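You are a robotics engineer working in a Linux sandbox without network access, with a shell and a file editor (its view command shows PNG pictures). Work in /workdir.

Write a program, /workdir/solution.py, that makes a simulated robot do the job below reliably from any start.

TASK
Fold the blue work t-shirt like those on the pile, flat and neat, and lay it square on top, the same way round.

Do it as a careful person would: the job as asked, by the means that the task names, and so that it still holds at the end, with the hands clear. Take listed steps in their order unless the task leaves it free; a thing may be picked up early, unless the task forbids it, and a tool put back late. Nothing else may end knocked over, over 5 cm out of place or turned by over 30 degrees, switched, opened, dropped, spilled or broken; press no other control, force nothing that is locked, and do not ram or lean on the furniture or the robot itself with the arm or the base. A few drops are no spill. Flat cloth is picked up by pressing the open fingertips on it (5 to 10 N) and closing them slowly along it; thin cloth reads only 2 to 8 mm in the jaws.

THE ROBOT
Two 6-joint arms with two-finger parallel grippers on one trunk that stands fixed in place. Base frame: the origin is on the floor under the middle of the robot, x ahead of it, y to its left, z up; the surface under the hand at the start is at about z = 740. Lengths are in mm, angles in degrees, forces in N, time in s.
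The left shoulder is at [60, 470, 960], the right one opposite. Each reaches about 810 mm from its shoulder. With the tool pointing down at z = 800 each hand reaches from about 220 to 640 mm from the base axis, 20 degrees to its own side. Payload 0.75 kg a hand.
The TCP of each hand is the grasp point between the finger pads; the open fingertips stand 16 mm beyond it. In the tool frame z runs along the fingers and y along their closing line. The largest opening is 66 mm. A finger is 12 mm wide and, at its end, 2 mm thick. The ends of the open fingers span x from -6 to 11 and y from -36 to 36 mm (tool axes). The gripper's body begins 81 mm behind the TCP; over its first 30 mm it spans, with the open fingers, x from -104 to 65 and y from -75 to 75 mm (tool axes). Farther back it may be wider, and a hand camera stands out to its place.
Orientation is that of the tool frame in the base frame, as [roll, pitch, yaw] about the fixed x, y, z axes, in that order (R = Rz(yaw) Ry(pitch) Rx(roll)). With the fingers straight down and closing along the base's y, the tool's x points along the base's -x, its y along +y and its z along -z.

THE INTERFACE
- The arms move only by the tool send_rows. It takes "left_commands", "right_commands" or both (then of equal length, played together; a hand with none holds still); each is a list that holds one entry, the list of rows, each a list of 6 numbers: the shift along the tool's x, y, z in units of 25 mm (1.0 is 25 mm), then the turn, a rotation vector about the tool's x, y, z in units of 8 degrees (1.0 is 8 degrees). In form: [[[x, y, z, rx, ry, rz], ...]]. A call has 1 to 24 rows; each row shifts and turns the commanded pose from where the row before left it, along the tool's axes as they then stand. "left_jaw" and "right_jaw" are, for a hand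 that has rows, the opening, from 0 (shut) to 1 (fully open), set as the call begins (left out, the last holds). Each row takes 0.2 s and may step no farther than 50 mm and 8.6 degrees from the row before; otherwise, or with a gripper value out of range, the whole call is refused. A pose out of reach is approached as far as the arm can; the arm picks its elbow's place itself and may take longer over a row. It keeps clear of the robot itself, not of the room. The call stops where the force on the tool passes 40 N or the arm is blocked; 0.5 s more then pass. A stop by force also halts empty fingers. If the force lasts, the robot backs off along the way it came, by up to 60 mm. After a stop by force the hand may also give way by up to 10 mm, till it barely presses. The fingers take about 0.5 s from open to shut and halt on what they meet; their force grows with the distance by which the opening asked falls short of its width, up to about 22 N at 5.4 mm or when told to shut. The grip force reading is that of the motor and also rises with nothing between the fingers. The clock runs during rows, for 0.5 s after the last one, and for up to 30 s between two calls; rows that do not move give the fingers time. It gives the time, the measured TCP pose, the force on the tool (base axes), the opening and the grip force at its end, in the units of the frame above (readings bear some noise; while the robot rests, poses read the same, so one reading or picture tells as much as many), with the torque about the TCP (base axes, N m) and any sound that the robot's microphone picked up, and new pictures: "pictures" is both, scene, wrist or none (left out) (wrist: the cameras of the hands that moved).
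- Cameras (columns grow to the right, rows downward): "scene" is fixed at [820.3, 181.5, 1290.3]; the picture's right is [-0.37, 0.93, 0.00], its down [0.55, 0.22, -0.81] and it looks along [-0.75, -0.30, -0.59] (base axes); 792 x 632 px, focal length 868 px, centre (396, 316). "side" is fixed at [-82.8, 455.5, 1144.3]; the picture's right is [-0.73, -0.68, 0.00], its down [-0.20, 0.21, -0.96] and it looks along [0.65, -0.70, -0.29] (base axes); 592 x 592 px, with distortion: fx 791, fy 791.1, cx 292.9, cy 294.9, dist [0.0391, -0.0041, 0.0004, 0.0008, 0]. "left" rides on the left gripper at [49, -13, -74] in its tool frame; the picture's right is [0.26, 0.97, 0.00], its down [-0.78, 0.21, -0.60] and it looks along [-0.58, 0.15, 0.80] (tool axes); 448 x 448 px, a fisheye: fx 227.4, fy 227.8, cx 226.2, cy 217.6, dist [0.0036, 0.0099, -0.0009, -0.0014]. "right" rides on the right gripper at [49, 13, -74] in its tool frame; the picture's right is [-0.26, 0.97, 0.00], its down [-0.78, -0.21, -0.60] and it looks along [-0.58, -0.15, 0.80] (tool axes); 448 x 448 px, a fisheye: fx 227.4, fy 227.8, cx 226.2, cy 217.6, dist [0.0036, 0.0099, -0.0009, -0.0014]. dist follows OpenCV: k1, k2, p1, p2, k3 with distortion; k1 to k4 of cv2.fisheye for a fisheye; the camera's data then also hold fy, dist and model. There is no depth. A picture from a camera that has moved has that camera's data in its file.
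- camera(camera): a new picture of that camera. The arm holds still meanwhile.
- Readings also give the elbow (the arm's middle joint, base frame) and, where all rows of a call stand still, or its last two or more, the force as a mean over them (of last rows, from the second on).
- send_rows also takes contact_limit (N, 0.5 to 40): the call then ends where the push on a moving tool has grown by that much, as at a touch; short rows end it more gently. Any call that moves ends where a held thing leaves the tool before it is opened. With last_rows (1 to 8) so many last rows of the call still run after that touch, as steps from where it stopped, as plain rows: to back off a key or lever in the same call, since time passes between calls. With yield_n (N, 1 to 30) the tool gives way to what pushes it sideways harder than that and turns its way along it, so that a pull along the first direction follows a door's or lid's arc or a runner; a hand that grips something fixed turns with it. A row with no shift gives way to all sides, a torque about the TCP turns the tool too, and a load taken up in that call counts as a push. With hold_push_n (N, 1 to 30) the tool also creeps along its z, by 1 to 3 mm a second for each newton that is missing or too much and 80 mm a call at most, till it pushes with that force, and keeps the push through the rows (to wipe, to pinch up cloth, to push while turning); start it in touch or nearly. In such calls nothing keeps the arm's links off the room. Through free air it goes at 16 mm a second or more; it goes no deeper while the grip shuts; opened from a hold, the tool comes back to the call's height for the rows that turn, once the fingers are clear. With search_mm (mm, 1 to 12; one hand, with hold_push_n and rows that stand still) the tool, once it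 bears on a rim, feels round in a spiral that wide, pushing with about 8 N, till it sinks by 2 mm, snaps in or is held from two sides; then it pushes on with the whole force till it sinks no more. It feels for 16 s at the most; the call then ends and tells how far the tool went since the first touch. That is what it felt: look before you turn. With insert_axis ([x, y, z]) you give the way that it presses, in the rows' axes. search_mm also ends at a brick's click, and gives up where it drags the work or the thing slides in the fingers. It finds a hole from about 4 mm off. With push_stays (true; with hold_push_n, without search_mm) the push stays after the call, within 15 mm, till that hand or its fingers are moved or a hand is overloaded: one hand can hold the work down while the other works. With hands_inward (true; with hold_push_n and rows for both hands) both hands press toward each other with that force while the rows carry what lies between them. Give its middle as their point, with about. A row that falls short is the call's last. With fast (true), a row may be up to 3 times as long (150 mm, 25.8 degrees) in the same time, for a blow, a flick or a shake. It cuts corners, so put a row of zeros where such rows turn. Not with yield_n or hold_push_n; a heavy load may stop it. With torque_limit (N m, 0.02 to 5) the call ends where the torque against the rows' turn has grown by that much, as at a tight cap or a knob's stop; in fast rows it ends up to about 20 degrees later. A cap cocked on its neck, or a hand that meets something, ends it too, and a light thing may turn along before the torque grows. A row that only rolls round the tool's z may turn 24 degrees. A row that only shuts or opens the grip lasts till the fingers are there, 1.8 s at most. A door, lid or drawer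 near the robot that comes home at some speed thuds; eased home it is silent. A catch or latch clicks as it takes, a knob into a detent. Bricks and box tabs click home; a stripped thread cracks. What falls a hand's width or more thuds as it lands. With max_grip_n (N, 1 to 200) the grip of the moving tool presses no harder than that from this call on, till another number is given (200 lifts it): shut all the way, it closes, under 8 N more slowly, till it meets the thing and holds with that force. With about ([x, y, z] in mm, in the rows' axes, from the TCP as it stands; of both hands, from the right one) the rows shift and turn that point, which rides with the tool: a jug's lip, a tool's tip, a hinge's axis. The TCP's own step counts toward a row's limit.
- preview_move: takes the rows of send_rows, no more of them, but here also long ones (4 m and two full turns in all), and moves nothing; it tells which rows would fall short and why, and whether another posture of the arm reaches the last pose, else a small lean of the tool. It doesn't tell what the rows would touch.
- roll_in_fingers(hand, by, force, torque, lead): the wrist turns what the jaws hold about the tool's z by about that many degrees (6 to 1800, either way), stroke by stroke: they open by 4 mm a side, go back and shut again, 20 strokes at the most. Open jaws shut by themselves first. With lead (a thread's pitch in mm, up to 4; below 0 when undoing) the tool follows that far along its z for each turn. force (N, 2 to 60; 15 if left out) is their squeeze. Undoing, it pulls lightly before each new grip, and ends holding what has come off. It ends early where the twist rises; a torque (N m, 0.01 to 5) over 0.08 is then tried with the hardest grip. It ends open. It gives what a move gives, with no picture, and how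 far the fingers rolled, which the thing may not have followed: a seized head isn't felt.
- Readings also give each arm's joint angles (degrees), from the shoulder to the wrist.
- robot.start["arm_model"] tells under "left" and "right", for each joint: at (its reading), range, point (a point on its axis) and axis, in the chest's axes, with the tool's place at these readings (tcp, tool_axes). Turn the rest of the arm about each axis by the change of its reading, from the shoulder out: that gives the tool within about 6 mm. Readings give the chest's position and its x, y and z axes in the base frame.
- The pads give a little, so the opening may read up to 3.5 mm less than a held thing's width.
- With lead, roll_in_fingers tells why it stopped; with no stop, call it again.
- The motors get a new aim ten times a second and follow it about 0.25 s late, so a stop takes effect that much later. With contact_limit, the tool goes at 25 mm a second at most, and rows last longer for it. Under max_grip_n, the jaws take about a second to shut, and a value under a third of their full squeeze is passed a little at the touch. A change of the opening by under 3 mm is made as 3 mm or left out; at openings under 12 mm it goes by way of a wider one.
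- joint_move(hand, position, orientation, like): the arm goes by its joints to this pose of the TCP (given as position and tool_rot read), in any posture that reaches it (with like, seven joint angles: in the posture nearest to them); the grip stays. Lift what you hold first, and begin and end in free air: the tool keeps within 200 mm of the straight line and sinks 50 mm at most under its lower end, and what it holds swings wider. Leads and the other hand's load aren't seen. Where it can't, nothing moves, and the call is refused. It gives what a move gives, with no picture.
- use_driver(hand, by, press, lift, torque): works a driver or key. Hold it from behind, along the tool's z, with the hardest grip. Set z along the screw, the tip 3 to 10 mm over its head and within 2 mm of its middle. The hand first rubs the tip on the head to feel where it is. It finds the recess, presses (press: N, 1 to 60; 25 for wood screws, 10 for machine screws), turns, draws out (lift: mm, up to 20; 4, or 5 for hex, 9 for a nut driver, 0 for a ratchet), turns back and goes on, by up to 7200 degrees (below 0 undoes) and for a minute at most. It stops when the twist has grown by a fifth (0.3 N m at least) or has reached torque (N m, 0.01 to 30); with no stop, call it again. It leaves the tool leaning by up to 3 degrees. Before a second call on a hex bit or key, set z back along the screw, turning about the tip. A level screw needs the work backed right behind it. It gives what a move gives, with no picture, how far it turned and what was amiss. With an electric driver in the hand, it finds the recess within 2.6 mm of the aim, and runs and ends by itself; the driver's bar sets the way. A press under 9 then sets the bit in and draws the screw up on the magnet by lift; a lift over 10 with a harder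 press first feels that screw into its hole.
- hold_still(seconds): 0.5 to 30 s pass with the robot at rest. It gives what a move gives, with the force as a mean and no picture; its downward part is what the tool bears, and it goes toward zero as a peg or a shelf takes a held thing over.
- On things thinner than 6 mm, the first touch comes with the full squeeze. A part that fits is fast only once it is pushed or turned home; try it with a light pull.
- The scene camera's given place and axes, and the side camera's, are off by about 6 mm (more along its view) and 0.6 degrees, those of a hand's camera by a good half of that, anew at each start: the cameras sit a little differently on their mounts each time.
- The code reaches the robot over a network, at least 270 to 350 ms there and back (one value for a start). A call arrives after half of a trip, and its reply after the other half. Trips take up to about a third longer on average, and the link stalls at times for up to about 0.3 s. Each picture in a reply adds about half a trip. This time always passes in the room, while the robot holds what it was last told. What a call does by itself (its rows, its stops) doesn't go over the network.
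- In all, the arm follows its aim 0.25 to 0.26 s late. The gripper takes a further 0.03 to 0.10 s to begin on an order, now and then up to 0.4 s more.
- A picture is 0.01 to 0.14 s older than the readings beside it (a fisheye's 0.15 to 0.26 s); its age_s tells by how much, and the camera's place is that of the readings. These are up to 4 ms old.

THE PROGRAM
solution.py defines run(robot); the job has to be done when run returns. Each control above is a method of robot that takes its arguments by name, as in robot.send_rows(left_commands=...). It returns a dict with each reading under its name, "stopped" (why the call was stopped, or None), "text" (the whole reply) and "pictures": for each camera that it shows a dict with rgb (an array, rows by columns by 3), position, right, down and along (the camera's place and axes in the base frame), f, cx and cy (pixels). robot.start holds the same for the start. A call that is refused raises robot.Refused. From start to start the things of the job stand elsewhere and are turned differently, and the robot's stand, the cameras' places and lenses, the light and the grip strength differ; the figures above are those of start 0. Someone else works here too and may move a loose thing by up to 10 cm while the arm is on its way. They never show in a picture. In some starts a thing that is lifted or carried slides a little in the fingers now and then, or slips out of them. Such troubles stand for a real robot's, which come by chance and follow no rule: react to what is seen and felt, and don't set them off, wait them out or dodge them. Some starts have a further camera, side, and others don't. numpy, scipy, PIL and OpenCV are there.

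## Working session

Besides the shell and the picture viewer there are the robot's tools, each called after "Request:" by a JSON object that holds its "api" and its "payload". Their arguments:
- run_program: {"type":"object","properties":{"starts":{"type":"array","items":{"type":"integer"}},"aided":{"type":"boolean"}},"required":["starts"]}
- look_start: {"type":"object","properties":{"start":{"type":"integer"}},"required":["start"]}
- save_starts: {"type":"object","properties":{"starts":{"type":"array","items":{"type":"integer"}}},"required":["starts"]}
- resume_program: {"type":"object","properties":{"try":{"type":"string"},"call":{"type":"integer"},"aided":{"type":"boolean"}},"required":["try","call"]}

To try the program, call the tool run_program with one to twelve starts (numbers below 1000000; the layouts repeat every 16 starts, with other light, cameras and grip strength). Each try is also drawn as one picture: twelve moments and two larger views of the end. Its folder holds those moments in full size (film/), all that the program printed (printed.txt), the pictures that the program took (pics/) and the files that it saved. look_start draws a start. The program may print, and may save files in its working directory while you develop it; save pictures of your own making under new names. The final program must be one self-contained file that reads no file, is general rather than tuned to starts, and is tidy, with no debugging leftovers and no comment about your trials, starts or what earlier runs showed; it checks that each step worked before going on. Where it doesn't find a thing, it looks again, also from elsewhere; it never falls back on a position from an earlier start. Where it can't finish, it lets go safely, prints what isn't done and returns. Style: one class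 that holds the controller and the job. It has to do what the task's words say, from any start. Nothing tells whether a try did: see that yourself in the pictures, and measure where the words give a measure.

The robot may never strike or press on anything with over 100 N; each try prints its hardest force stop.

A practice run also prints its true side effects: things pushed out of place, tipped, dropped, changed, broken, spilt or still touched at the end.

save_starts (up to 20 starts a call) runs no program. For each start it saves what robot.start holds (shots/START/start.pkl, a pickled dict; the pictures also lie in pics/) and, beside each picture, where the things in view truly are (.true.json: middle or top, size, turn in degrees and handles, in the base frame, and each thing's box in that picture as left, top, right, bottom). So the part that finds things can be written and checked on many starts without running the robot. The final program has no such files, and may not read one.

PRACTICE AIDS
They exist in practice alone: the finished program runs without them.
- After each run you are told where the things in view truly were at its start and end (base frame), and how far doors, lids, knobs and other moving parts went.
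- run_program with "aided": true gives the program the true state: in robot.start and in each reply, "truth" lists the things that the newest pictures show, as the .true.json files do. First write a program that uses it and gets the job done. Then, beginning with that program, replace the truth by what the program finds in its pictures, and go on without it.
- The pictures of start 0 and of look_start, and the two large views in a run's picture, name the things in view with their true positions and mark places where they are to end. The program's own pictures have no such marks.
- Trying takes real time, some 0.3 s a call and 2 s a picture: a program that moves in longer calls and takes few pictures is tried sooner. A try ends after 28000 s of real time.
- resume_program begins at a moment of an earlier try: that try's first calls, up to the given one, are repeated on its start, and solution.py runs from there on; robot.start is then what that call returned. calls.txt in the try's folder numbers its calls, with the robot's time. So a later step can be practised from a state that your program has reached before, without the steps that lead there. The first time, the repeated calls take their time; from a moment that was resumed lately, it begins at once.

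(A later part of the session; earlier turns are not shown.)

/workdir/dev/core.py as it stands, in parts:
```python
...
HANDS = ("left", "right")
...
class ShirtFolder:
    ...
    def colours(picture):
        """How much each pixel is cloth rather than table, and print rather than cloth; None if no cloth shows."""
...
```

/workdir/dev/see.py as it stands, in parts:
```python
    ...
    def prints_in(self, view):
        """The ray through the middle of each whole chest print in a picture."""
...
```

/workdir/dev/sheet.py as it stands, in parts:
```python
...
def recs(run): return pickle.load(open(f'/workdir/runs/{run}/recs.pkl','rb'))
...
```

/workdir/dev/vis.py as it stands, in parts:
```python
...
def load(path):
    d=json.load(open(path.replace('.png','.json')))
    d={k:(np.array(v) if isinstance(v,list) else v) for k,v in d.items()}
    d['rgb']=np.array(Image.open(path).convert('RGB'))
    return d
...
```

View /workdir/tmp/o.jpg

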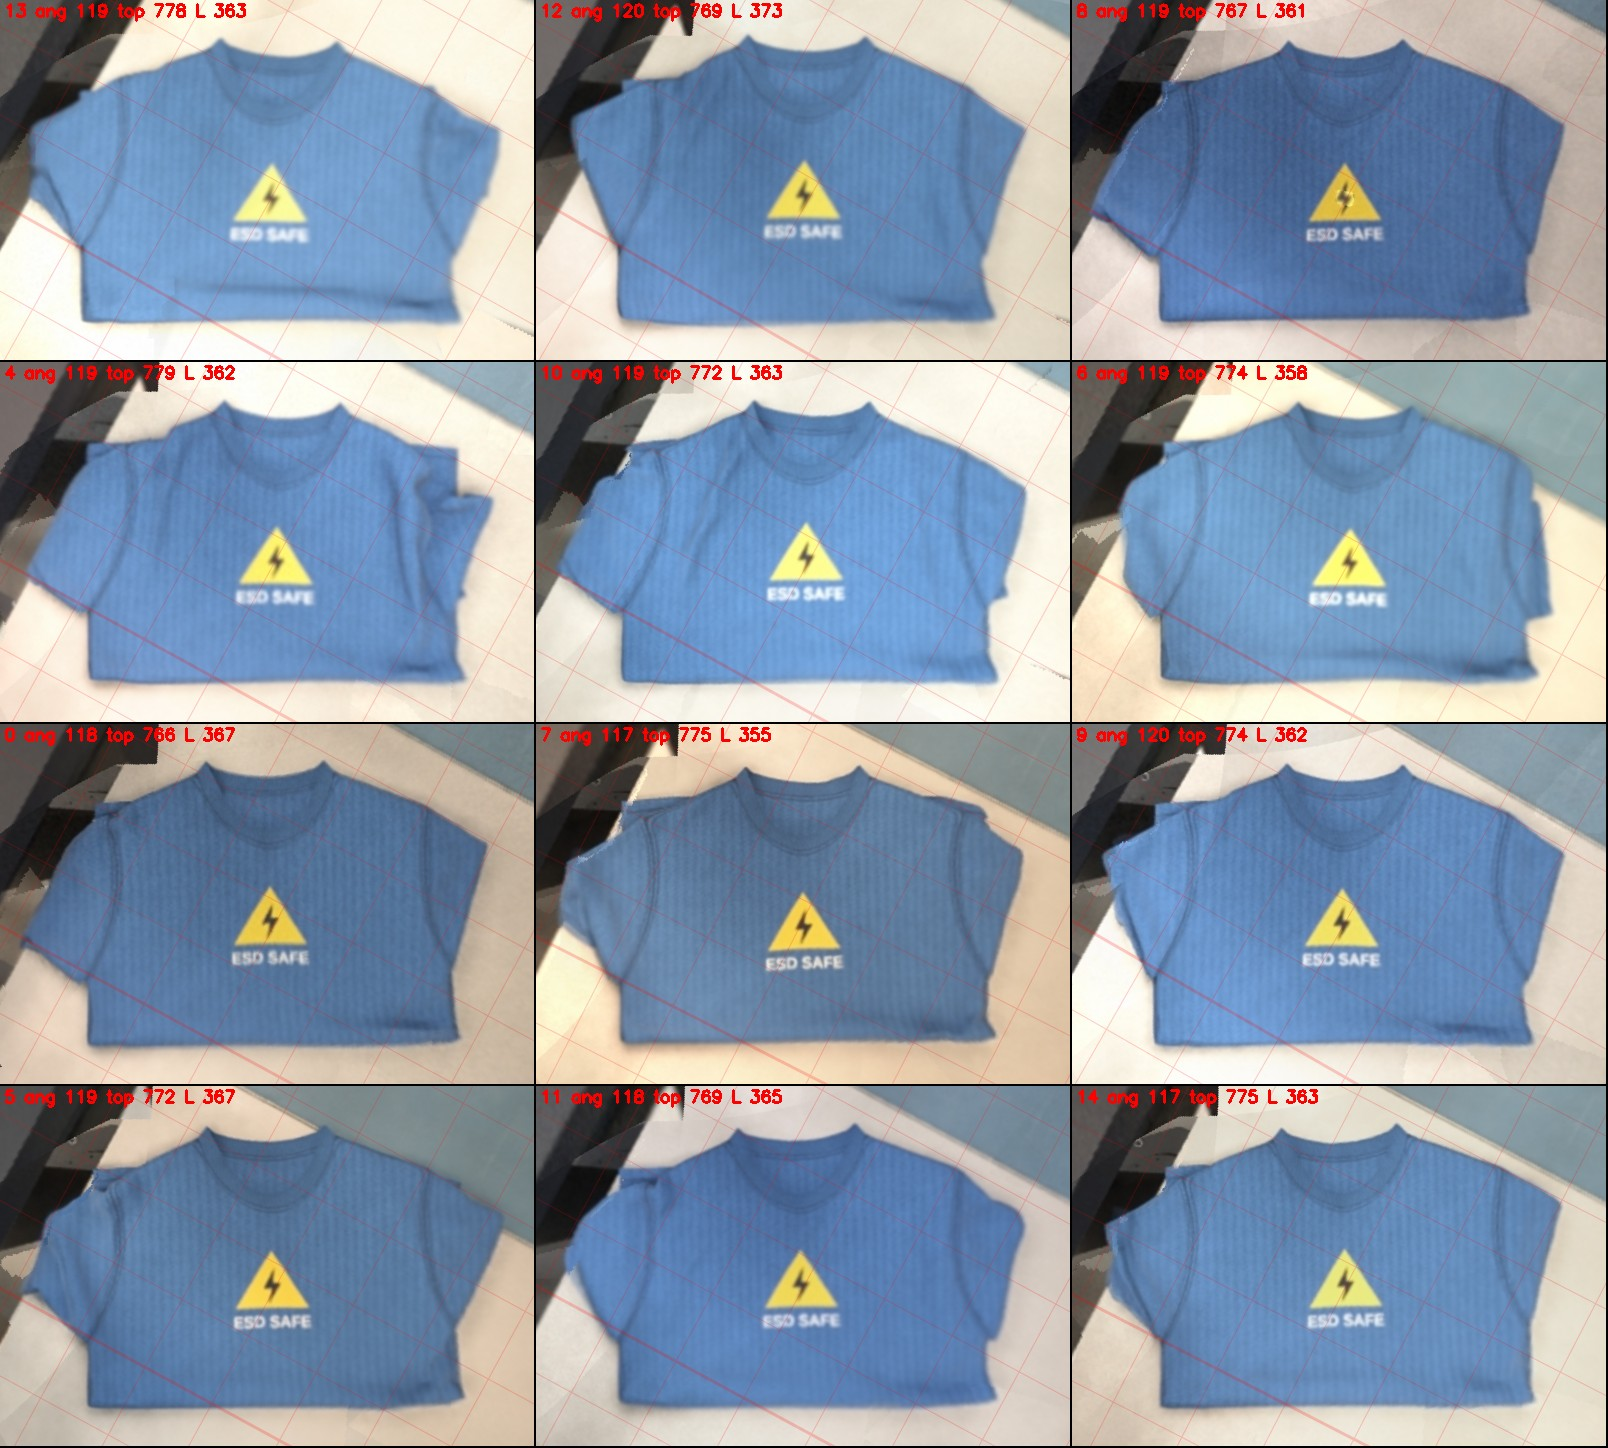

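```bash
cd /workdir && python3 -c "
import cv2,numpy as np
ims=[]
for k in (12,8,0,7):
    im=cv2.imread(f'runs/026_start{k}/film.png'); print(im.shape); h=im.shape[0]
    ims.append(im[int(h*0.52):])
cv2.imwrite('tmp/o.jpg',np.vstack([cv2.resize(i,None,fx=1500/i.shape[1],fy=1500/i.shape[1]) for i in ims[:3]]))
"
```

```text
(1000, 1280, 3)
(1000, 1280, 3)
(1000, 1280, 3)
(1000, 1280, 3)
```

View /workdir/tmp/o.jpg

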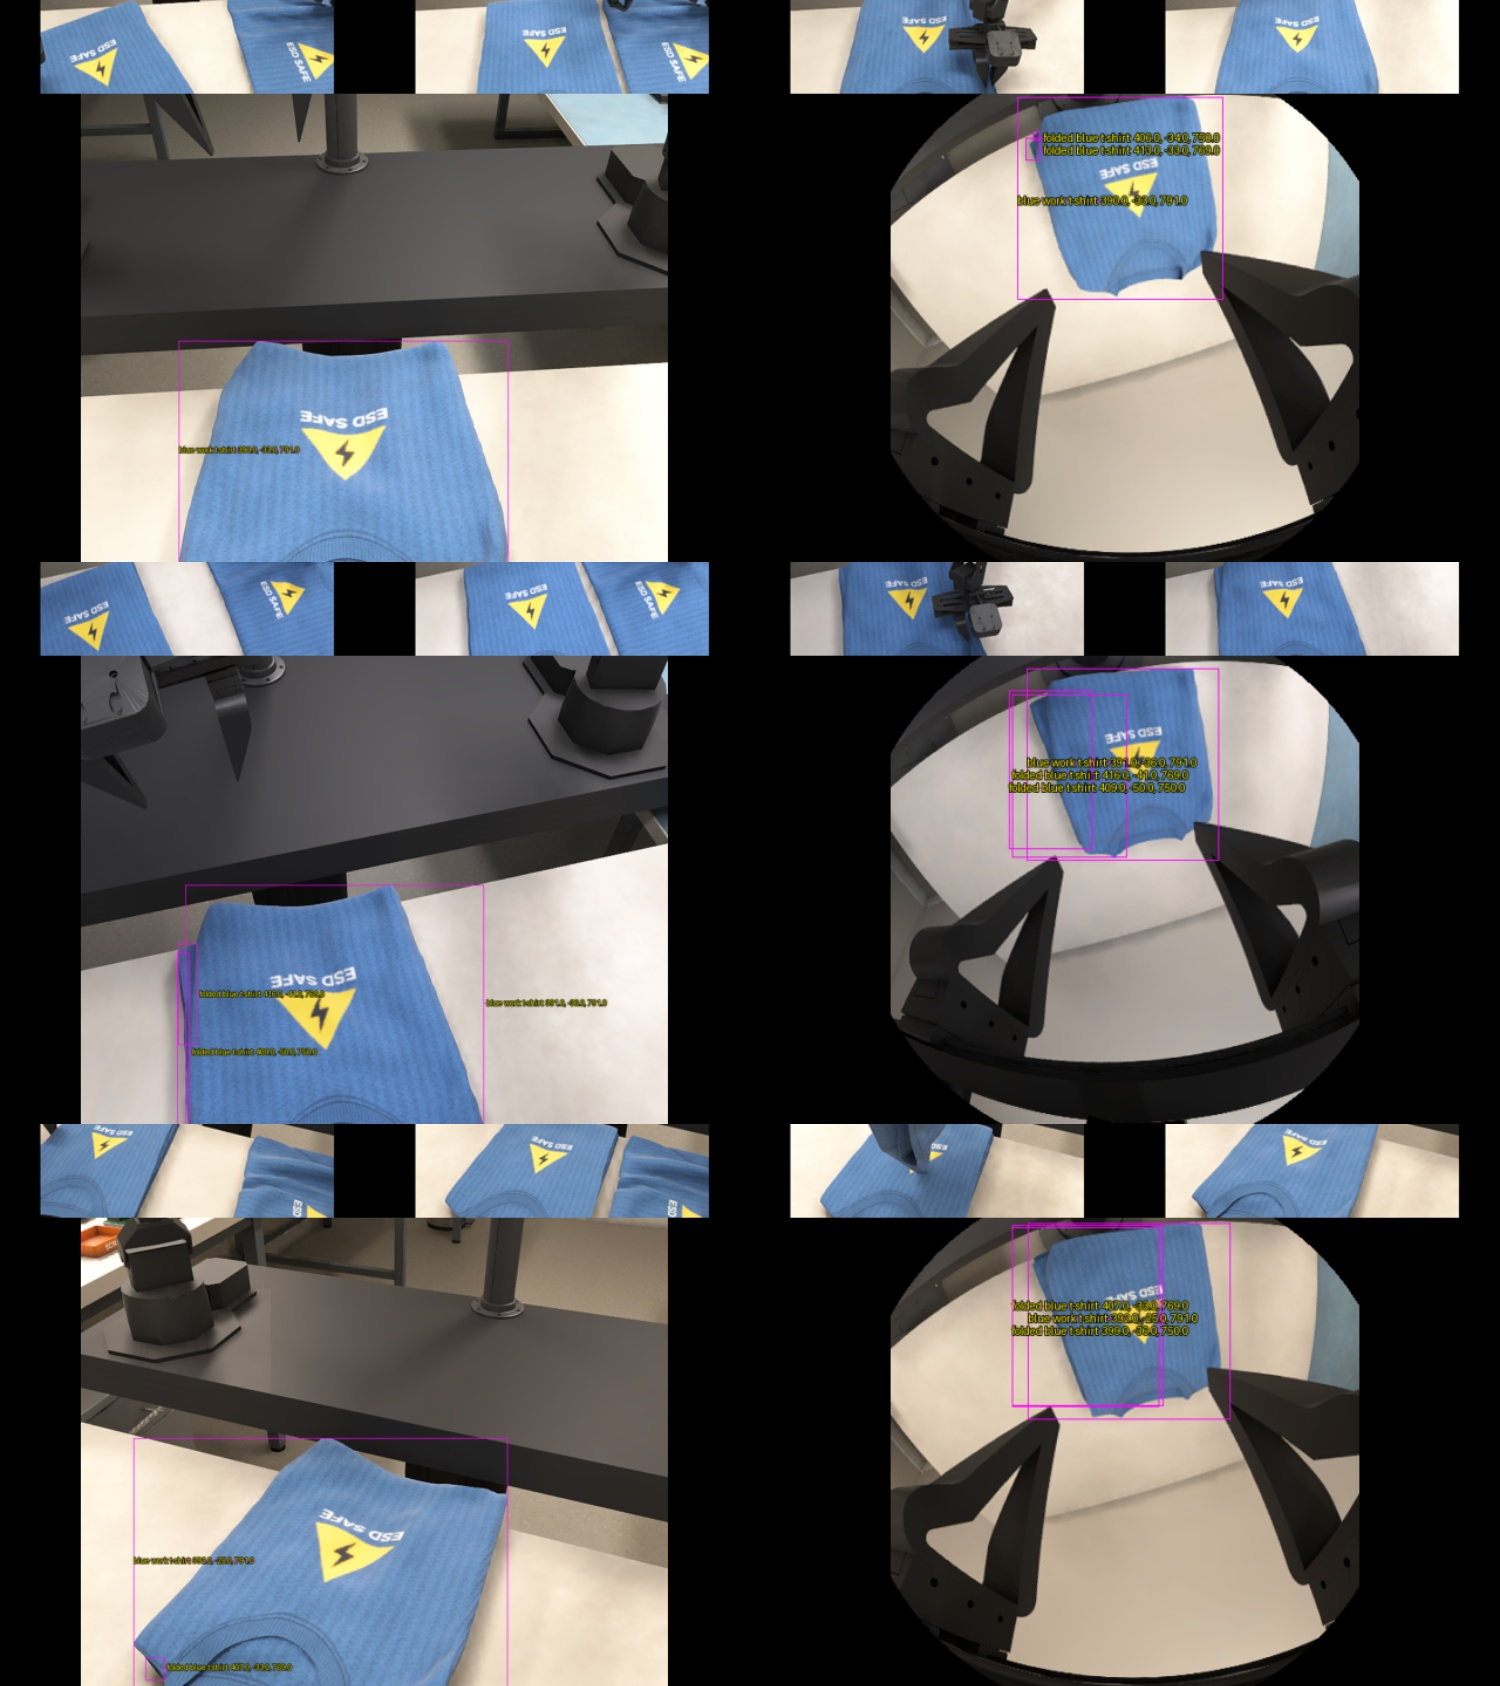

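```bash
cd /workdir && for k in 11 9 12 4; do echo "== $k"; grep "NOTE pushed\|NOTE pile" runs/027_start$k/log.txt | cut -c1-200; grep "^fold_sides  " runs/027_start$k/log.txt | sed -n '5,6p;11,12p' | cut -c1-170; grep "^STATE" runs/027_start$k/log.txt | tail -1 | grep -o "'level': {[^}]*}"; grep "FOUND slide_pile" runs/027_start$k/log.txt | tail -1 | cut -c1-140; grep -A3 "FOUND slide_pile" runs/027_start$k/log.txt | grep "TRUTH upper" | tail -1 | cut -c1-200; done
```

```text
== 11
NOTE pile {'middle': array([ 470.6, -584.7]), 'angle': np.float64(3.6)}
NOTE pushed {'hand': 'right', 'last': (26, 36), 'lever': 2, 'bow': 7, 'expect': array([ 417.5, -181.5]), 'angle': np.float64(6.3)}
NOTE pile {'middle': array([ 424.7, -174.8]), 'angle': np.float64(8.1)}
NOTE pushed {'hand': 'right', 'last': (7, 10), 'lever': -9, 'bow': 4, 'expect': array([410.3, -70.9]), 'angle': np.float64(4.5)}
NOTE pile {'middle': array([408.5, -65.3]), 'angle': np.float64(5.0)}
NOTE pushed {'hand': 'right', 'last': (2, 3), 'lever': -56, 'bow': 0, 'expect': array([407.5, -41. ]), 'angle': np.float64(0.0)}
NOTE pile {'middle': array([408.5, -34.5]), 'angle': np.float64(0.6)}
fold_sides               #81 t=215.2 l tip=[497.5  86.3 789.7] err=[ -4.2 -16.1   6.5] lean=26 F=[ 6.  -9.   5.3] w=5.7 g=28.7 q=[ 43.  79. -25.  37.  53.] 
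fold_sides               #81 t=215.2 r tip=[259.2  87.4 788.4] err=[ 9.7 -0.6  5.8] lean=28 F=[ -1.6 -13.6   6.6] w=6.1 g=27.7 q=[ 55.  55. -35.  64.  90.] 
fold_sides               #85 t=228.3 l tip=[496.6  85.1 791.3] err=[ -5.1 -17.3   8.1] lean=26 F=[ 5.  -9.7  5.3] w=5.3 g=27.6 q=[ 43.  79. -25.  37.  53.] 
fold_sides               #85 t=228.3 r tip=[258.5  87.8 788.7] err=[ 9.1 -0.2  6.2] lean=28 F=[ -0.5 -12.7   7.1] w=5.7 g=27.9 q=[ 55.  54. -35.  64.  90.] 
'level': {'left': -1.0069295786806833, 'right': -1.6782595836800738}
FOUND slide_pile:pile mark=[382.4 -36.1] top=757.4 ang=-0.0 tri=1.4 low=-159 high=207 sides=[-257.3  140.2] L=366 W=398 mid=[406.5  22.5] cp
TRUTH upper {'centre': [414.0, -43.0, 769.0], 'size': [286.0, 372.0, 20.0], 'yaw': -89.0, 'tilt': 0, 'foot_top_z': [760.0, 779.0], 't': 186.0}
== 9
NOTE pile {'middle': array([ 509.7, -577.1]), 'angle': np.float64(0.2)}
NOTE pushed {'hand': 'right', 'last': (26, 36), 'lever': 8, 'bow': 16, 'expect': array([ 425.6, -180.5]), 'angle': np.float64(12.1)}
NOTE pile {'middle': array([ 445.2, -174.8]), 'angle': np.float64(12.5)}
NOTE pushed {'hand': 'right', 'last': (6, 10), 'lever': -10, 'bow': 6, 'expect': array([425.7, -86.2]), 'angle': np.float64(9.1)}
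NOTE pile {'middle': array([425.3, -86.9]), 'angle': np.float64(10.3)}
NOTE pushed {'hand': 'right', 'last': (4, 5), 'lever': -58, 'bow': 0, 'expect': array([421., -41.]), 'angle': np.float64(0.0)}
NOTE pile {'middle': array([426.1, -38.4]), 'angle': np.float64(0.2)}
fold_sides               #78 t=216.9 l tip=[519.3  83.7 795.9] err=[ -3.8 -13.    1.9] lean=25 F=[ 5.4 -8.1  4.7] w=5.5 g=25.9 q=[ 46.  70. -18.  45.  45.] 
fold_sides               #78 t=216.9 r tip=[274.8  82.  791.7] err=[ 9.9 -1.7  4. ] lean=26 F=[ -1.9 -11.6   5.8] w=6.2 g=19.0 q=[ 54.  55. -28.  67.  83.] 
fold_sides               #82 t=230.3 l tip=[519.1  83.8 797.6] err=[ -3.9 -12.9   3.5] lean=25 F=[ 5.3 -8.4  5.3] w=4.8 g=25.9 q=[ 46.  71. -19.  45.  45.] 
fold_sides               #82 t=230.3 r tip=[273.5  80.9 791.7] err=[ 8.6 -2.9  4. ] lean=26 F=[ -1.  -10.5   4.9] w=6.2 g=19.0 q=[ 54.  56. -28.  66.  83.] 
'level': {'left': 4.751392854370238, 'right': -1.6113413005887196}
FOUND slide_pile:pile mark=[402.4 -40.2] top=762.7 ang=-1.2 tri=0.5 low=-157 high=206 sides=[-141.6  141.3] L=363 W=283 mid=[426.9 -40.6] cp
TRUTH upper {'centre': [427.0, -41.0, 769.0], 'size': [286.0, 372.0, 20.0], 'yaw': -89.0, 'tilt': 0, 'foot_top_z': [760.0, 779.0], 't': 187.9}
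== 12
NOTE pile {'middle': array([ 551.4, -496.5]), 'angle': np.float64(2.0)}
NOTE pushed {'hand': 'right', 'last': (13, 31), 'lever': 31, 'bow': 24, 'expect': array([ 491.9, -298.2]), 'angle': np.float64(25.2)}
NOTE pile {'middle': array([ 501.7, -292.4]), 'angle': np.float64(25.1)}
NOTE pushed {'hand': 'right', 'last': (8, 18), 'lever': -3, 'bow': 10, 'expect': array([ 446.3, -178.5]), 'angle': np.float64(23.7)}
NOTE pile {'middle': array([ 449. , -176.9]), 'angle': np.float64(23.8)}
NOTE pushed {'hand': 'right', 'last': (9, 10), 'lever': -46, 'bow': 3, 'expect': array([415.6, -41. ]), 'angle': np.float64(0.0)}
NOTE pile {'middle': array([415.3, -39. ]), 'angle': np.float64(1.1)}
fold_sides               #83 t=215.8 l tip=[508.5  83.9 794.1] err=[ -6.8 -11.6  -2.1] lean=24 F=[ 6.4 -9.2  0.7] w=5.6 g=24.8 q=[ 45.  73. -21.  45.  51.] 
fold_sides               #83 t=215.8 r tip=[252.8  74.1 797.7] err=[ 5.8 -4.   2.1] lean=26 F=[ -1.  -12.1   0.9] w=5.3 g=25.3 q=[ 51.  60. -24.  67.  82.] 
fold_sides               #88 t=229.4 l tip=[507.1  81.6 794.7] err=[ -8.2 -13.9  -1.5] lean=25 F=[ 5.  -9.3  2.3] w=5.0 g=23.0 q=[ 45.  73. -21.  44.  51.] 
fold_sides               #88 t=229.4 r tip=[254.8  73.  795.3] err=[ 7.9 -5.1 -0.4] lean=26 F=[ -1.4 -11.8   2.9] w=5.0 g=24.3 q=[ 51.  61. -25.  66.  82.] 
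'level': {'left': -1.7940774549199432, 'right': -2.3267033195674003}
FOUND slide_pile:pile mark=[391.9 -40.9] top=771.3 ang=-0.2 tri=1.9 low=-155 high=203 sides=[-257.4  137.5] L=358 W=395 mid=[415.8  19. ] cp
TRUTH upper {'centre': [417.0, -35.0, 769.0], 'size': [286.0, 372.0, 20.0], 'yaw': -89.0, 'tilt': 0, 'foot_top_z': [760.0, 779.0], 't': 183.4}
== 4
NOTE pile {'middle': array([ 517.1, -534.1]), 'angle': np.float64(-0.7)}
NOTE pushed {'hand': 'right', 'last': (19, 33), 'lever': 17, 'bow': 19, 'expect': array([ 448.7, -242.4]), 'angle': np.float64(18.1)}
NOTE pile {'middle': array([ 464.7, -234.8]), 'angle': np.float64(18.2)}
NOTE pushed {'hand': 'right', 'last': (7, 14), 'lever': -5, 'bow': 8, 'expect': array([ 429.8, -132.3]), 'angle': np.float64(16.4)}
NOTE pile {'middle': array([ 431.4, -129.4]), 'angle': np.float64(16.5)}
NOTE pushed {'hand': 'right', 'last': (6, 7), 'lever': -49, 'bow': 2, 'expect': array([417., -41.]), 'angle': np.float64(0.0)}
NOTE pile {'middle': array([416.3, -38.4]), 'angle': np.float64(-0.9)}
fold_sides               #81 t=208.9 l tip=[511.8  84.6 789.4] err=[-4.8 -6.8 -1.9] lean=25 F=[ 6.3 -9.6 -0.6] w=5.5 g=22.9 q=[ 46.  71. -24.  49.  56.] 
fold_sides               #81 t=208.9 r tip=[263.9  81.6 798.5] err=[ 7.5 -1.7  1.3] lean=28 F=[ -0.9 -12.3   2.7] w=6.5 g=25.1 q=[ 54.  56. -34.  70.  87.] 
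fold_sides               #85 t=222.3 l tip=[512.4  82.3 790.4] err=[-4.2 -9.1 -0.8] lean=25 F=[ 5.8 -9.7  0.8] w=5.2 g=21.5 q=[ 46.  70. -24.  49.  56.] 
fold_sides               #85 t=222.3 r tip=[264.1  81.8 798.3] err=[ 7.6 -1.6  1.1] lean=28 F=[ -1.9 -11.8   2.1] w=6.1 g=24.5 q=[ 54.  56. -34.  70.  87.] 
'level': {'left': -7.2557076996761225, 'right': -1.2075719292719214}
FOUND slide_pile:pile mark=[392.5 -39.9] top=772.1 ang=-0.0 tri=0.0 low=-154 high=199 sides=[-138.6  136.4] L=353 W=275 mid=[415.4 -38.8] cp
TRUTH upper {'centre': [413.0, -40.0, 769.0], 'size': [286.0, 372.0, 20.0], 'yaw': -89.0, 'tilt': 0, 'foot_top_z': [760.0, 779.0], 't': 178.9}
```

```bash
cd /workdir && for r in 025 026 027; do for d in runs/${r}_start*; do echo "$d $(grep '^cal' $d/log.txt | cut -c1-200) | $(grep 'FOUND.*pile' $d/log.txt | grep -o 'top=[0-9.]*' | tr '\n' ' ' | sed 's/top=//g') | $(grep 'FOUND survey:pile' $d/log.txt | grep -o 'L=[0-9]* W=[0-9]*')"; done; done | sed 's/array//g; s/np.float64//g' | cut -c6-260
```

```text
025_start0 cal (11699, (0.6255192468837764)) {'left': ([ 0.4,  0.1,  0.4, -2.8, -3.1, -3.1]), 'right': ([-1.5,  0.3,  0.1,  2.8,  0.1, -0.3])} | 765.5 765.2 765.0 764.7 764.4 785.7 785.6 785.4 785.2  | L=362 W=283
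025_start1 cal (11820, (0.4766311788750993)) {'left': ([-0.3,  0.3, -0.1,  1.2, -1.7,  2.1]), 'right': ([-1. , -0.3,  0.4,  3.1, -1.4,  4.8])} | 774.1  | L=355 W=276
025_start10 cal (10765, (0.47778987274117174)) {'left': ([ 0.1,  0.4,  0.1,  0.3, -0.1,  1.5]), 'right': ([ 0.5,  0.2,  0.6, -0.1, -2.1,  2.3])} | 771.0  | L=355 W=278
025_start12 cal (10129, (0.454143217313848)) {'left': ([-0. ,  0.4, -0.7,  0.3,  0.4, -1.3]), 'right': ([ 1.1,  0.2,  0.2, -3.1, -1.5,  5. ])} | 772.4 772.3 772.2 772.1 772.0 794.2 794.2 794.2  | L=358 W=279
025_start13 cal (11163, (0.5463229196288604)) {'left': ([-0.4, -0.2,  0.4, -1.7, -2.8,  1.6]), 'right': ([-2. ,  0.2,  0.3,  3.4,  2.2, -3.6])} | 770.4 770.6 770.9 771.1 794.4 794.7  | L=356 W=279
025_start15 cal (10721, (0.5044534946438998)) {'left': ([0.2, 0. , 0.5, 1.8, 0.5, 0.3]), 'right': ([-1.3, -0.4,  0.2,  6.2, -1.1,  0.5])} | 774.7  | L=355 W=277
025_start2 cal (11956, (0.44219860994813265)) {'left': ([-0.1,  0.2,  0.4, -1.8, -3. ,  0.3]), 'right': ([-0.4,  0.1,  0.1, -0. , -0. , -0.5])} | 771.7  | L=354 W=277
025_start3 cal (12834, (0.5655008800282415)) {'left': ([ 2.3,  0. , -0.5, -6.7,  1.3, -1.6]), 'right': ([ 0.1, -0. ,  0.6, -0.8, -1.1,  4.6])} | 766.7  | L=356 W=278
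025_start4 cal (13322, (0.644607448327423)) {'left': ([ 0.2,  0.3,  0.8, -1.3, -3.9,  1.7]), 'right': ([-1.2, -0.1, -0. ,  4.6, -2.6,  1.1])} | 771.0 771.0 770.9 770.8 770.7 792.6 792.6 792.6 792.5  | L=356 W=278
025_start5 cal (12479, (0.5820086146162717)) {'left': ([-0.4,  0.3,  0.2,  1.6,  0.9, -0.1]), 'right': ([-1.3, -0.1,  0.3,  3.7,  1.2, -2.4])} | 770.6 770.7 770.9 770.9 771.0 794.7 794.9 795.1  | L=358 W=278
025_start7 cal (10624, (0.5826558923927343)) {'left': ([-1.2,  0.2,  0.1,  3.2, -0.9, -3.1]), 'right': ([-0.6,  0.1, -0.1,  2.5, -0.4,  0.9])} | 773.0 772.7 772.4 772.0 771.7 792.9 792.7 792.5  | L=355 W=277
025_start8 cal (11199, (0.4675515219938661)) {'left': ([ 0. ,  0.1,  0.4, -0.5, -1.4, -2.8]), 'right': ([-0.5, -0.5,  0.3,  1.6,  0.6,  1.8])} | 769.6 769.8 769.9 770.1 770.1 793.5 793.6 793.9  | L=356 W=279
026_start0 cal (11682, (0.6137394421643652)) {'left': ([ 0.4,  0.1,  0.4, -2.8, -3. , -3.1]), 'right': ([-1.5,  0.2,  0.2,  2.8,  0.1, -0.4])} | 764.8 764.6 764.4 764.1  | L=362 W=284
026_start1 cal (11832, (0.4932589611902154)) {'left': ([-0.3,  0.2, -0. ,  1.2, -1.7,  2. ]), 'right': ([-1. , -0.3,  0.4,  3.1, -1.4,  4.8])} | 774.3 774.5 774.8 774.9 775.1  | L=354 W=276
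026_start10 cal (10729, (0.4720425841632667)) {'left': ([ 0.1,  0.3,  0.1,  0.3, -0.1,  1.6]), 'right': ([ 0.5,  0.2,  0.5, -0.1, -2. ,  2.4])} | 771.8 771.9 771.9 771.9  | L=355 W=278
026_start12 cal (10104, (0.4658563959189862)) {'left': ([-0. ,  0.5, -0.7,  0.3,  0.4, -1.4]), 'right': ([ 1. ,  0.2,  0.2, -3.1, -1.5,  4.9])} | 772.2 772.1 772.0 771.8 771.7  | L=356 W=279
026_start13 cal (10850, (0.5584696168663096)) {'left': ([-0.4, -0.3,  0.4, -1.7, -2.7,  1.6]), 'right': ([-2. ,  0.2,  0.3,  3.4,  2.2, -3.6])} | 770.7 770.8 771.0 771.3  | L=356 W=279
026_start15 cal (10559, (0.4954588168334675)) {'left': ([ 0.3, -0.1,  0.5,  1.7,  0.4,  0.4]), 'right': ([-1.4, -0.5,  0.2,  6.2, -1.2,  0.4])} | 774.4 774.5 774.5 774.5 774.5  | L=356 W=276
026_start2 cal (11999, (0.43083359572981356)) {'left': ([-0.2,  0.2,  0.4, -1.8, -3.1,  0.3]), 'right': ([-0.4,  0.2,  0.2, -0. , -0.1, -0.4])} | 771.7 771.6 771.5 771.4  | L=355 W=277
026_start3 cal (12764, (0.5327419398498112)) {'left': ([ 2.3,  0.1, -0.5, -6.6,  1.3, -1.5]), 'right': ([ 0.1, -0. ,  0.5, -0.8, -1.1,  4.6])} | 765.5 765.5 765.5 765.5 765.6  | L=356 W=279
026_start4 cal (13281, (0.6240650896204787)) {'left': ([ 0.3,  0.3,  0.8, -1.4, -3.9,  1.7]), 'right': ([-1.2, -0.1, -0. ,  4.6, -2.6,  1.1])} | 771.9 771.8 771.8 771.7 771.6  | L=356 W=277
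026_start5 cal (12501, (0.5829867712007815)) {'left': ([-0.4,  0.3,  0.2,  1.6,  0.9, -0.1]), 'right': ([-1.3, -0.1,  0.3,  3.7,  1.2, -2.4])} | 770.8 770.9 770.9 771.0 771.1  | L=358 W=280
026_start7 cal (10569, (0.589921318201432)) {'left': ([-1.1,  0.1,  0.1,  3.2, -0.9, -3.1]), 'right': ([-0.7,  0. , -0.1,  2.6, -0.5,  0.6])} | 773.0 772.7 772.3 772.0  | L=354 W=276
026_start8 cal (11166, (0.45487634468177673)) {'left': ([ 0.1,  0.1,  0.3, -0.5, -1.3, -2.8]), 'right': ([-0.6, -0.5,  0.3,  1.6,  0.6,  1.8])} | 769.8 769.9 770.1 770.2  | L=358 W=279
027_start0 cal (11786, (0.6188440650502474)) {'left': ([ 0.4,  0.1,  0.4, -2.8, -3. , -3.1]), 'right': ([-1.5,  0.3,  0.1,  2.7,  0.1, -0.3])} | 765.1 764.8 764.6 764.3 764.0  | L=362 W=283
027_start10 cal (10760, (0.47946908352770606)) {'left': ([ 0.1,  0.4,  0.2,  0.3, -0.2,  1.6]), 'right': ([ 0.5,  0.2,  0.5, -0.1, -2. ,  2.4])} | 771.6 771.6 771.6 771.5  | L=355 W=278
027_start11 cal (12659, (0.5594060523481066)) {'left': ([ 1.2, -0.2, -0. , -2.7,  2.3,  2. ]), 'right': ([-2. , -0.4,  0.5,  4.9,  2. , -1.6])} | 758.2 757.8 757.6 757.5 757.4  | L=366 W=286
027_start12 cal (10153, (0.4614998875589978)) {'left': ([-0. ,  0.5, -0.7,  0.3,  0.4, -1.4]), 'right': ([ 1. ,  0.2,  0.2, -3.1, -1.5,  4.9])} | 772.0 771.8 771.6 771.5 771.3  | L=358 W=279
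027_start13 cal (11277, (0.5441027273208372)) {'left': ([-0.3, -0.2,  0.5, -1.7, -2.8,  1.7]), 'right': ([-2.1,  0.2,  0.4,  3.4,  2.2, -3.6])} | 770.0 770.2 770.4 770.6 770.8  | L=357 W=278
027_start14 cal (10684, (0.5827892238352346)) {'left': ([-2.1, -0. ,  0.4,  5.3, -2.3, -1.2]), 'right': ([ 0.3,  0.2, -0. , -1.3, -0. ,  1.3])} | 770.2 770.0 769.9 769.7  | L=355 W=279
027_start4 cal (13323, (0.6360550078437767)) {'left': ([ 0.3,  0.3,  0.8, -1.4, -3.9,  1.8]), 'right': ([-1.2, -0.2, -0. ,  4.6, -2.5,  1.1])} | 772.5 772.3 772.3 772.3 772.1  | L=357 W=277
027_start5 cal (12544, (0.6108364277368258)) {'left': ([-0.4,  0.3,  0.2,  1.6,  0.9, -0.1]), 'right': ([-1.3, -0.1,  0.3,  3.7,  1.3, -2.4])} | 770.7 770.9 770.8 771.0 771.0  | L=358 W=280
027_start6 cal (10257, (0.5999609950054998)) {'left': ([-0.1,  0.2, -0.4, -0.2,  0.1,  2.5]), 'right': ([ 0. ,  0.2,  0.1, -0.5,  0.7,  2.8])} | 769.0 768.9 768.7 768.7 768.5  | L=357 W=279
027_start7 cal (10552, (0.5930018219503952)) {'left': ([-1.1,  0.1,  0.2,  3.2, -0.9, -3.1]), 'right': ([-0.7, -0. , -0.1,  2.6, -0.5,  0.6])} | 773.3 773.1 772.8 772.6  | L=355 W=277
027_start8 cal (11137, (0.4601770191221049)) {'left': ([ 0.1,  0.1,  0.3, -0.5, -1.3, -2.8]), 'right': ([-0.6, -0.5,  0.3,  1.6,  0.7,  1.8])} | 769.7 769.9 770.1 770.2 770.3  | L=356 W=279
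027_start9 cal (11031, (0.6316356455962774)) {'left': ([-0.7, -0.5,  0.2,  1.9, -0.8, -4.2]), 'right': ([-0.1,  0.3, -0.3, -0.4,  0.2,  2.3])} | 763.3 763.2 763.1 762.9 762.7  | L=363 W=284
```

```bash
cd /workdir && cat > /tmp/t.py <<'EOF'
import sys,pickle,numpy as np
src=open('/workdir/dev/core.py').read()+open('/workdir/dev/see.py').read(); exec(src)
np.set_printoptions(precision=1,suppress=True,linewidth=200)
F=ShirtFolder.__new__(ShirtFolder); F.mount_error={c:np.zeros(6) for c in ('left','right','scene','side')}
for k in sys.argv[2:]:
    R=pickle.load(open(f'/workdir/runs/{sys.argv[1]}_start{k}/recs.pkl','rb'))
    V=[r for r in R if r[0]=='survey:shirt'][0][1]+[r for r in R if r[0]=='survey:pile'][0][1][-2:]
    T=[r for r in R if r[0]=='survey:shirt'][0][2]; print('==',k,T.get('upper',{}).get('centre'),T.get('upper',{}).get('yaw'))
    for name,c in V:
        if name not in HANDS: continue
        v=dict(name=name,picture=c,origin=np.array(c['position']),axes=np.array([c['right'],c['down'],c['along']]).T,colours=F.colours(c))
        out=[]
        for r in F.prints_in(v):
            p=v['origin']+r*(772-v['origin'][2])/r[2]; q=v['origin']+r*(742-v['origin'][2])/r[2]
            out.append(f"pile {p[:2]} rz={r[2]:.2f}" if p[1]<-380 else f"      shirt {q[:2]}")
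        print('  ',name,v['origin'],*out)
EOF
python3 /tmp/t.py 027 11 9 0 12
```

```text
== 11 [476.0, -583.0, 769.0] -85.0
   right [ 347.8 -254.4 1089.9]       shirt [439.2  73.1]
   left [ 291.9   85.7 1056.1]       shirt [439.4  72.3]
   right [ 340.9 -254.  1192.3]       shirt [439.8  72.8]
   left [ 344.3  196.2 1190.3]
   right [ 436.8 -259.5 1068. ]
   left [ 441.1  201.7 1072.5]       shirt [440.2  72.5]
   right [ 350.8 -325.1 1007.4]       shirt [440.2  71.9]
   left [ 357.9  266.6 1009.8]       shirt [439.7  72.3] pile [ 436.6 -578.5] rz=-0.27
   right [ 490.6 -246.1  998.6]
   left [ 487.7  187.2 1003. ]
   right [ 389.2 -470.3 1194.7] pile [ 440.3 -582.7] rz=-0.96
   left [ 392.4  412.4 1196.2]       shirt [439.9  73. ]
   right [ 411.3 -612.  1219.2] pile [ 442.6 -587.9] rz=-1.00
   right [ 428.5 -665.1 1215.7] pile [ 444.7 -588.5] rz=-0.98
== 9 [511.0, -576.0, 769.0] -89.0
   right [ 392.2 -271.5 1042.3]
   left [ 278.5  105.9 1112.6]
   right [ 353.2 -246.9 1178.2]       shirt [445.6  72. ]
   left [ 342.   180.6 1187.4]       shirt [446.5  73. ]
   right [ 445.7 -251.8 1065.2]
   left [ 435.4  188.9 1070.8]       shirt [446.6  72.6]
   right [ 361.3 -319.2 1004.8]       shirt [446.6  71.9]
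   left [ 351.9  259.7 1008.3]       shirt [446.4  72.7] pile [ 479.8 -582.4] rz=-0.27
   right [ 497.5 -241.6  996. ]
   left [ 489.5  170.6 1000.7]
   right [ 399.9 -471.5 1193.5] pile [ 484.6 -576.9] rz=-0.95
   left [ 395.1  402.2 1193.6]
   right [ 426.1 -558.9 1219.1] pile [ 484.8 -578.2] rz=-0.99
   right [ 444.1 -606.6 1219.2] pile [ 485.8 -580.1] rz=-0.99
== 0 [447.0, -536.0, 769.0] -88.0
   right [ 265.2 -167.8 1132.3]
   left [ 345.4  123.  1048.1]       shirt [449.2 117.1]
   right [ 351.8 -255.  1181.7]       shirt [448.9 117. ]
   left [ 351.5  181.3 1173. ]       shirt [449.4 117.6]
   right [ 451.  -257.3 1061.4]
   left [ 445.5  187.3 1061.5]       shirt [449.5 117.5]
   right [ 360.6 -321.3 1001.4]       shirt [449.1 116.6]
   left [ 360.9  255.6 1001.5]       shirt [449.2 117.5] pile [ 412.9 -542.7] rz=-0.28
   right [ 499.3 -248.   992.5]
   left [495.5 175.1 994.1]
   right [ 399.7 -475.4 1186.4] pile [ 416.7 -539.7] rz=-0.99
   left [ 401.1  407.3 1187.6]       shirt [448.9 117.4]
   right [ 376.6 -548.9 1209.7] pile [ 417.3 -539.5] rz=-1.00
   right [ 392.3 -595.3 1210.5] pile [ 418.4 -542.5] rz=-0.99       shirt [449.6 113.5]
== 12 [551.0, -494.0, 769.0] -88.0
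   right [ 342.6 -135.8 1038.7]
   left [ 281.3  124.1 1103. ]       shirt [445.9 169.8]
   right [ 356.8 -240.9 1171.5]
   left [ 350.5  187.6 1186.7]       shirt [446.  170.3]
   right [ 444.6 -246.3 1062.6]
   left [ 447.5  190.  1067.3]       shirt [446.3 170.2]
   right [ 356.  -316.1 1005. ]       shirt [446.3 168.3]
   left [ 360.1  256.2 1005.2]       shirt [445.9 169.9] pile [ 518.6 -508.3] rz=-0.29
   right [ 496.9 -234.2  992.3] pile [ 526.5 -500.1] rz=-0.64
   left [495.5 179.1 997.4]
   right [ 402.  -469.  1186.3] pile [ 526.6 -500.4] rz=-0.96
   left [ 401.1  411.  1192.6]       shirt [446.  170.2]
   right [ 447.7 -463.9 1219.6] pile [ 526.6 -498.1] rz=-0.98
   right [ 465.  -510.9 1218.3] pile [ 529.7 -499.4] rz=-0.99
```

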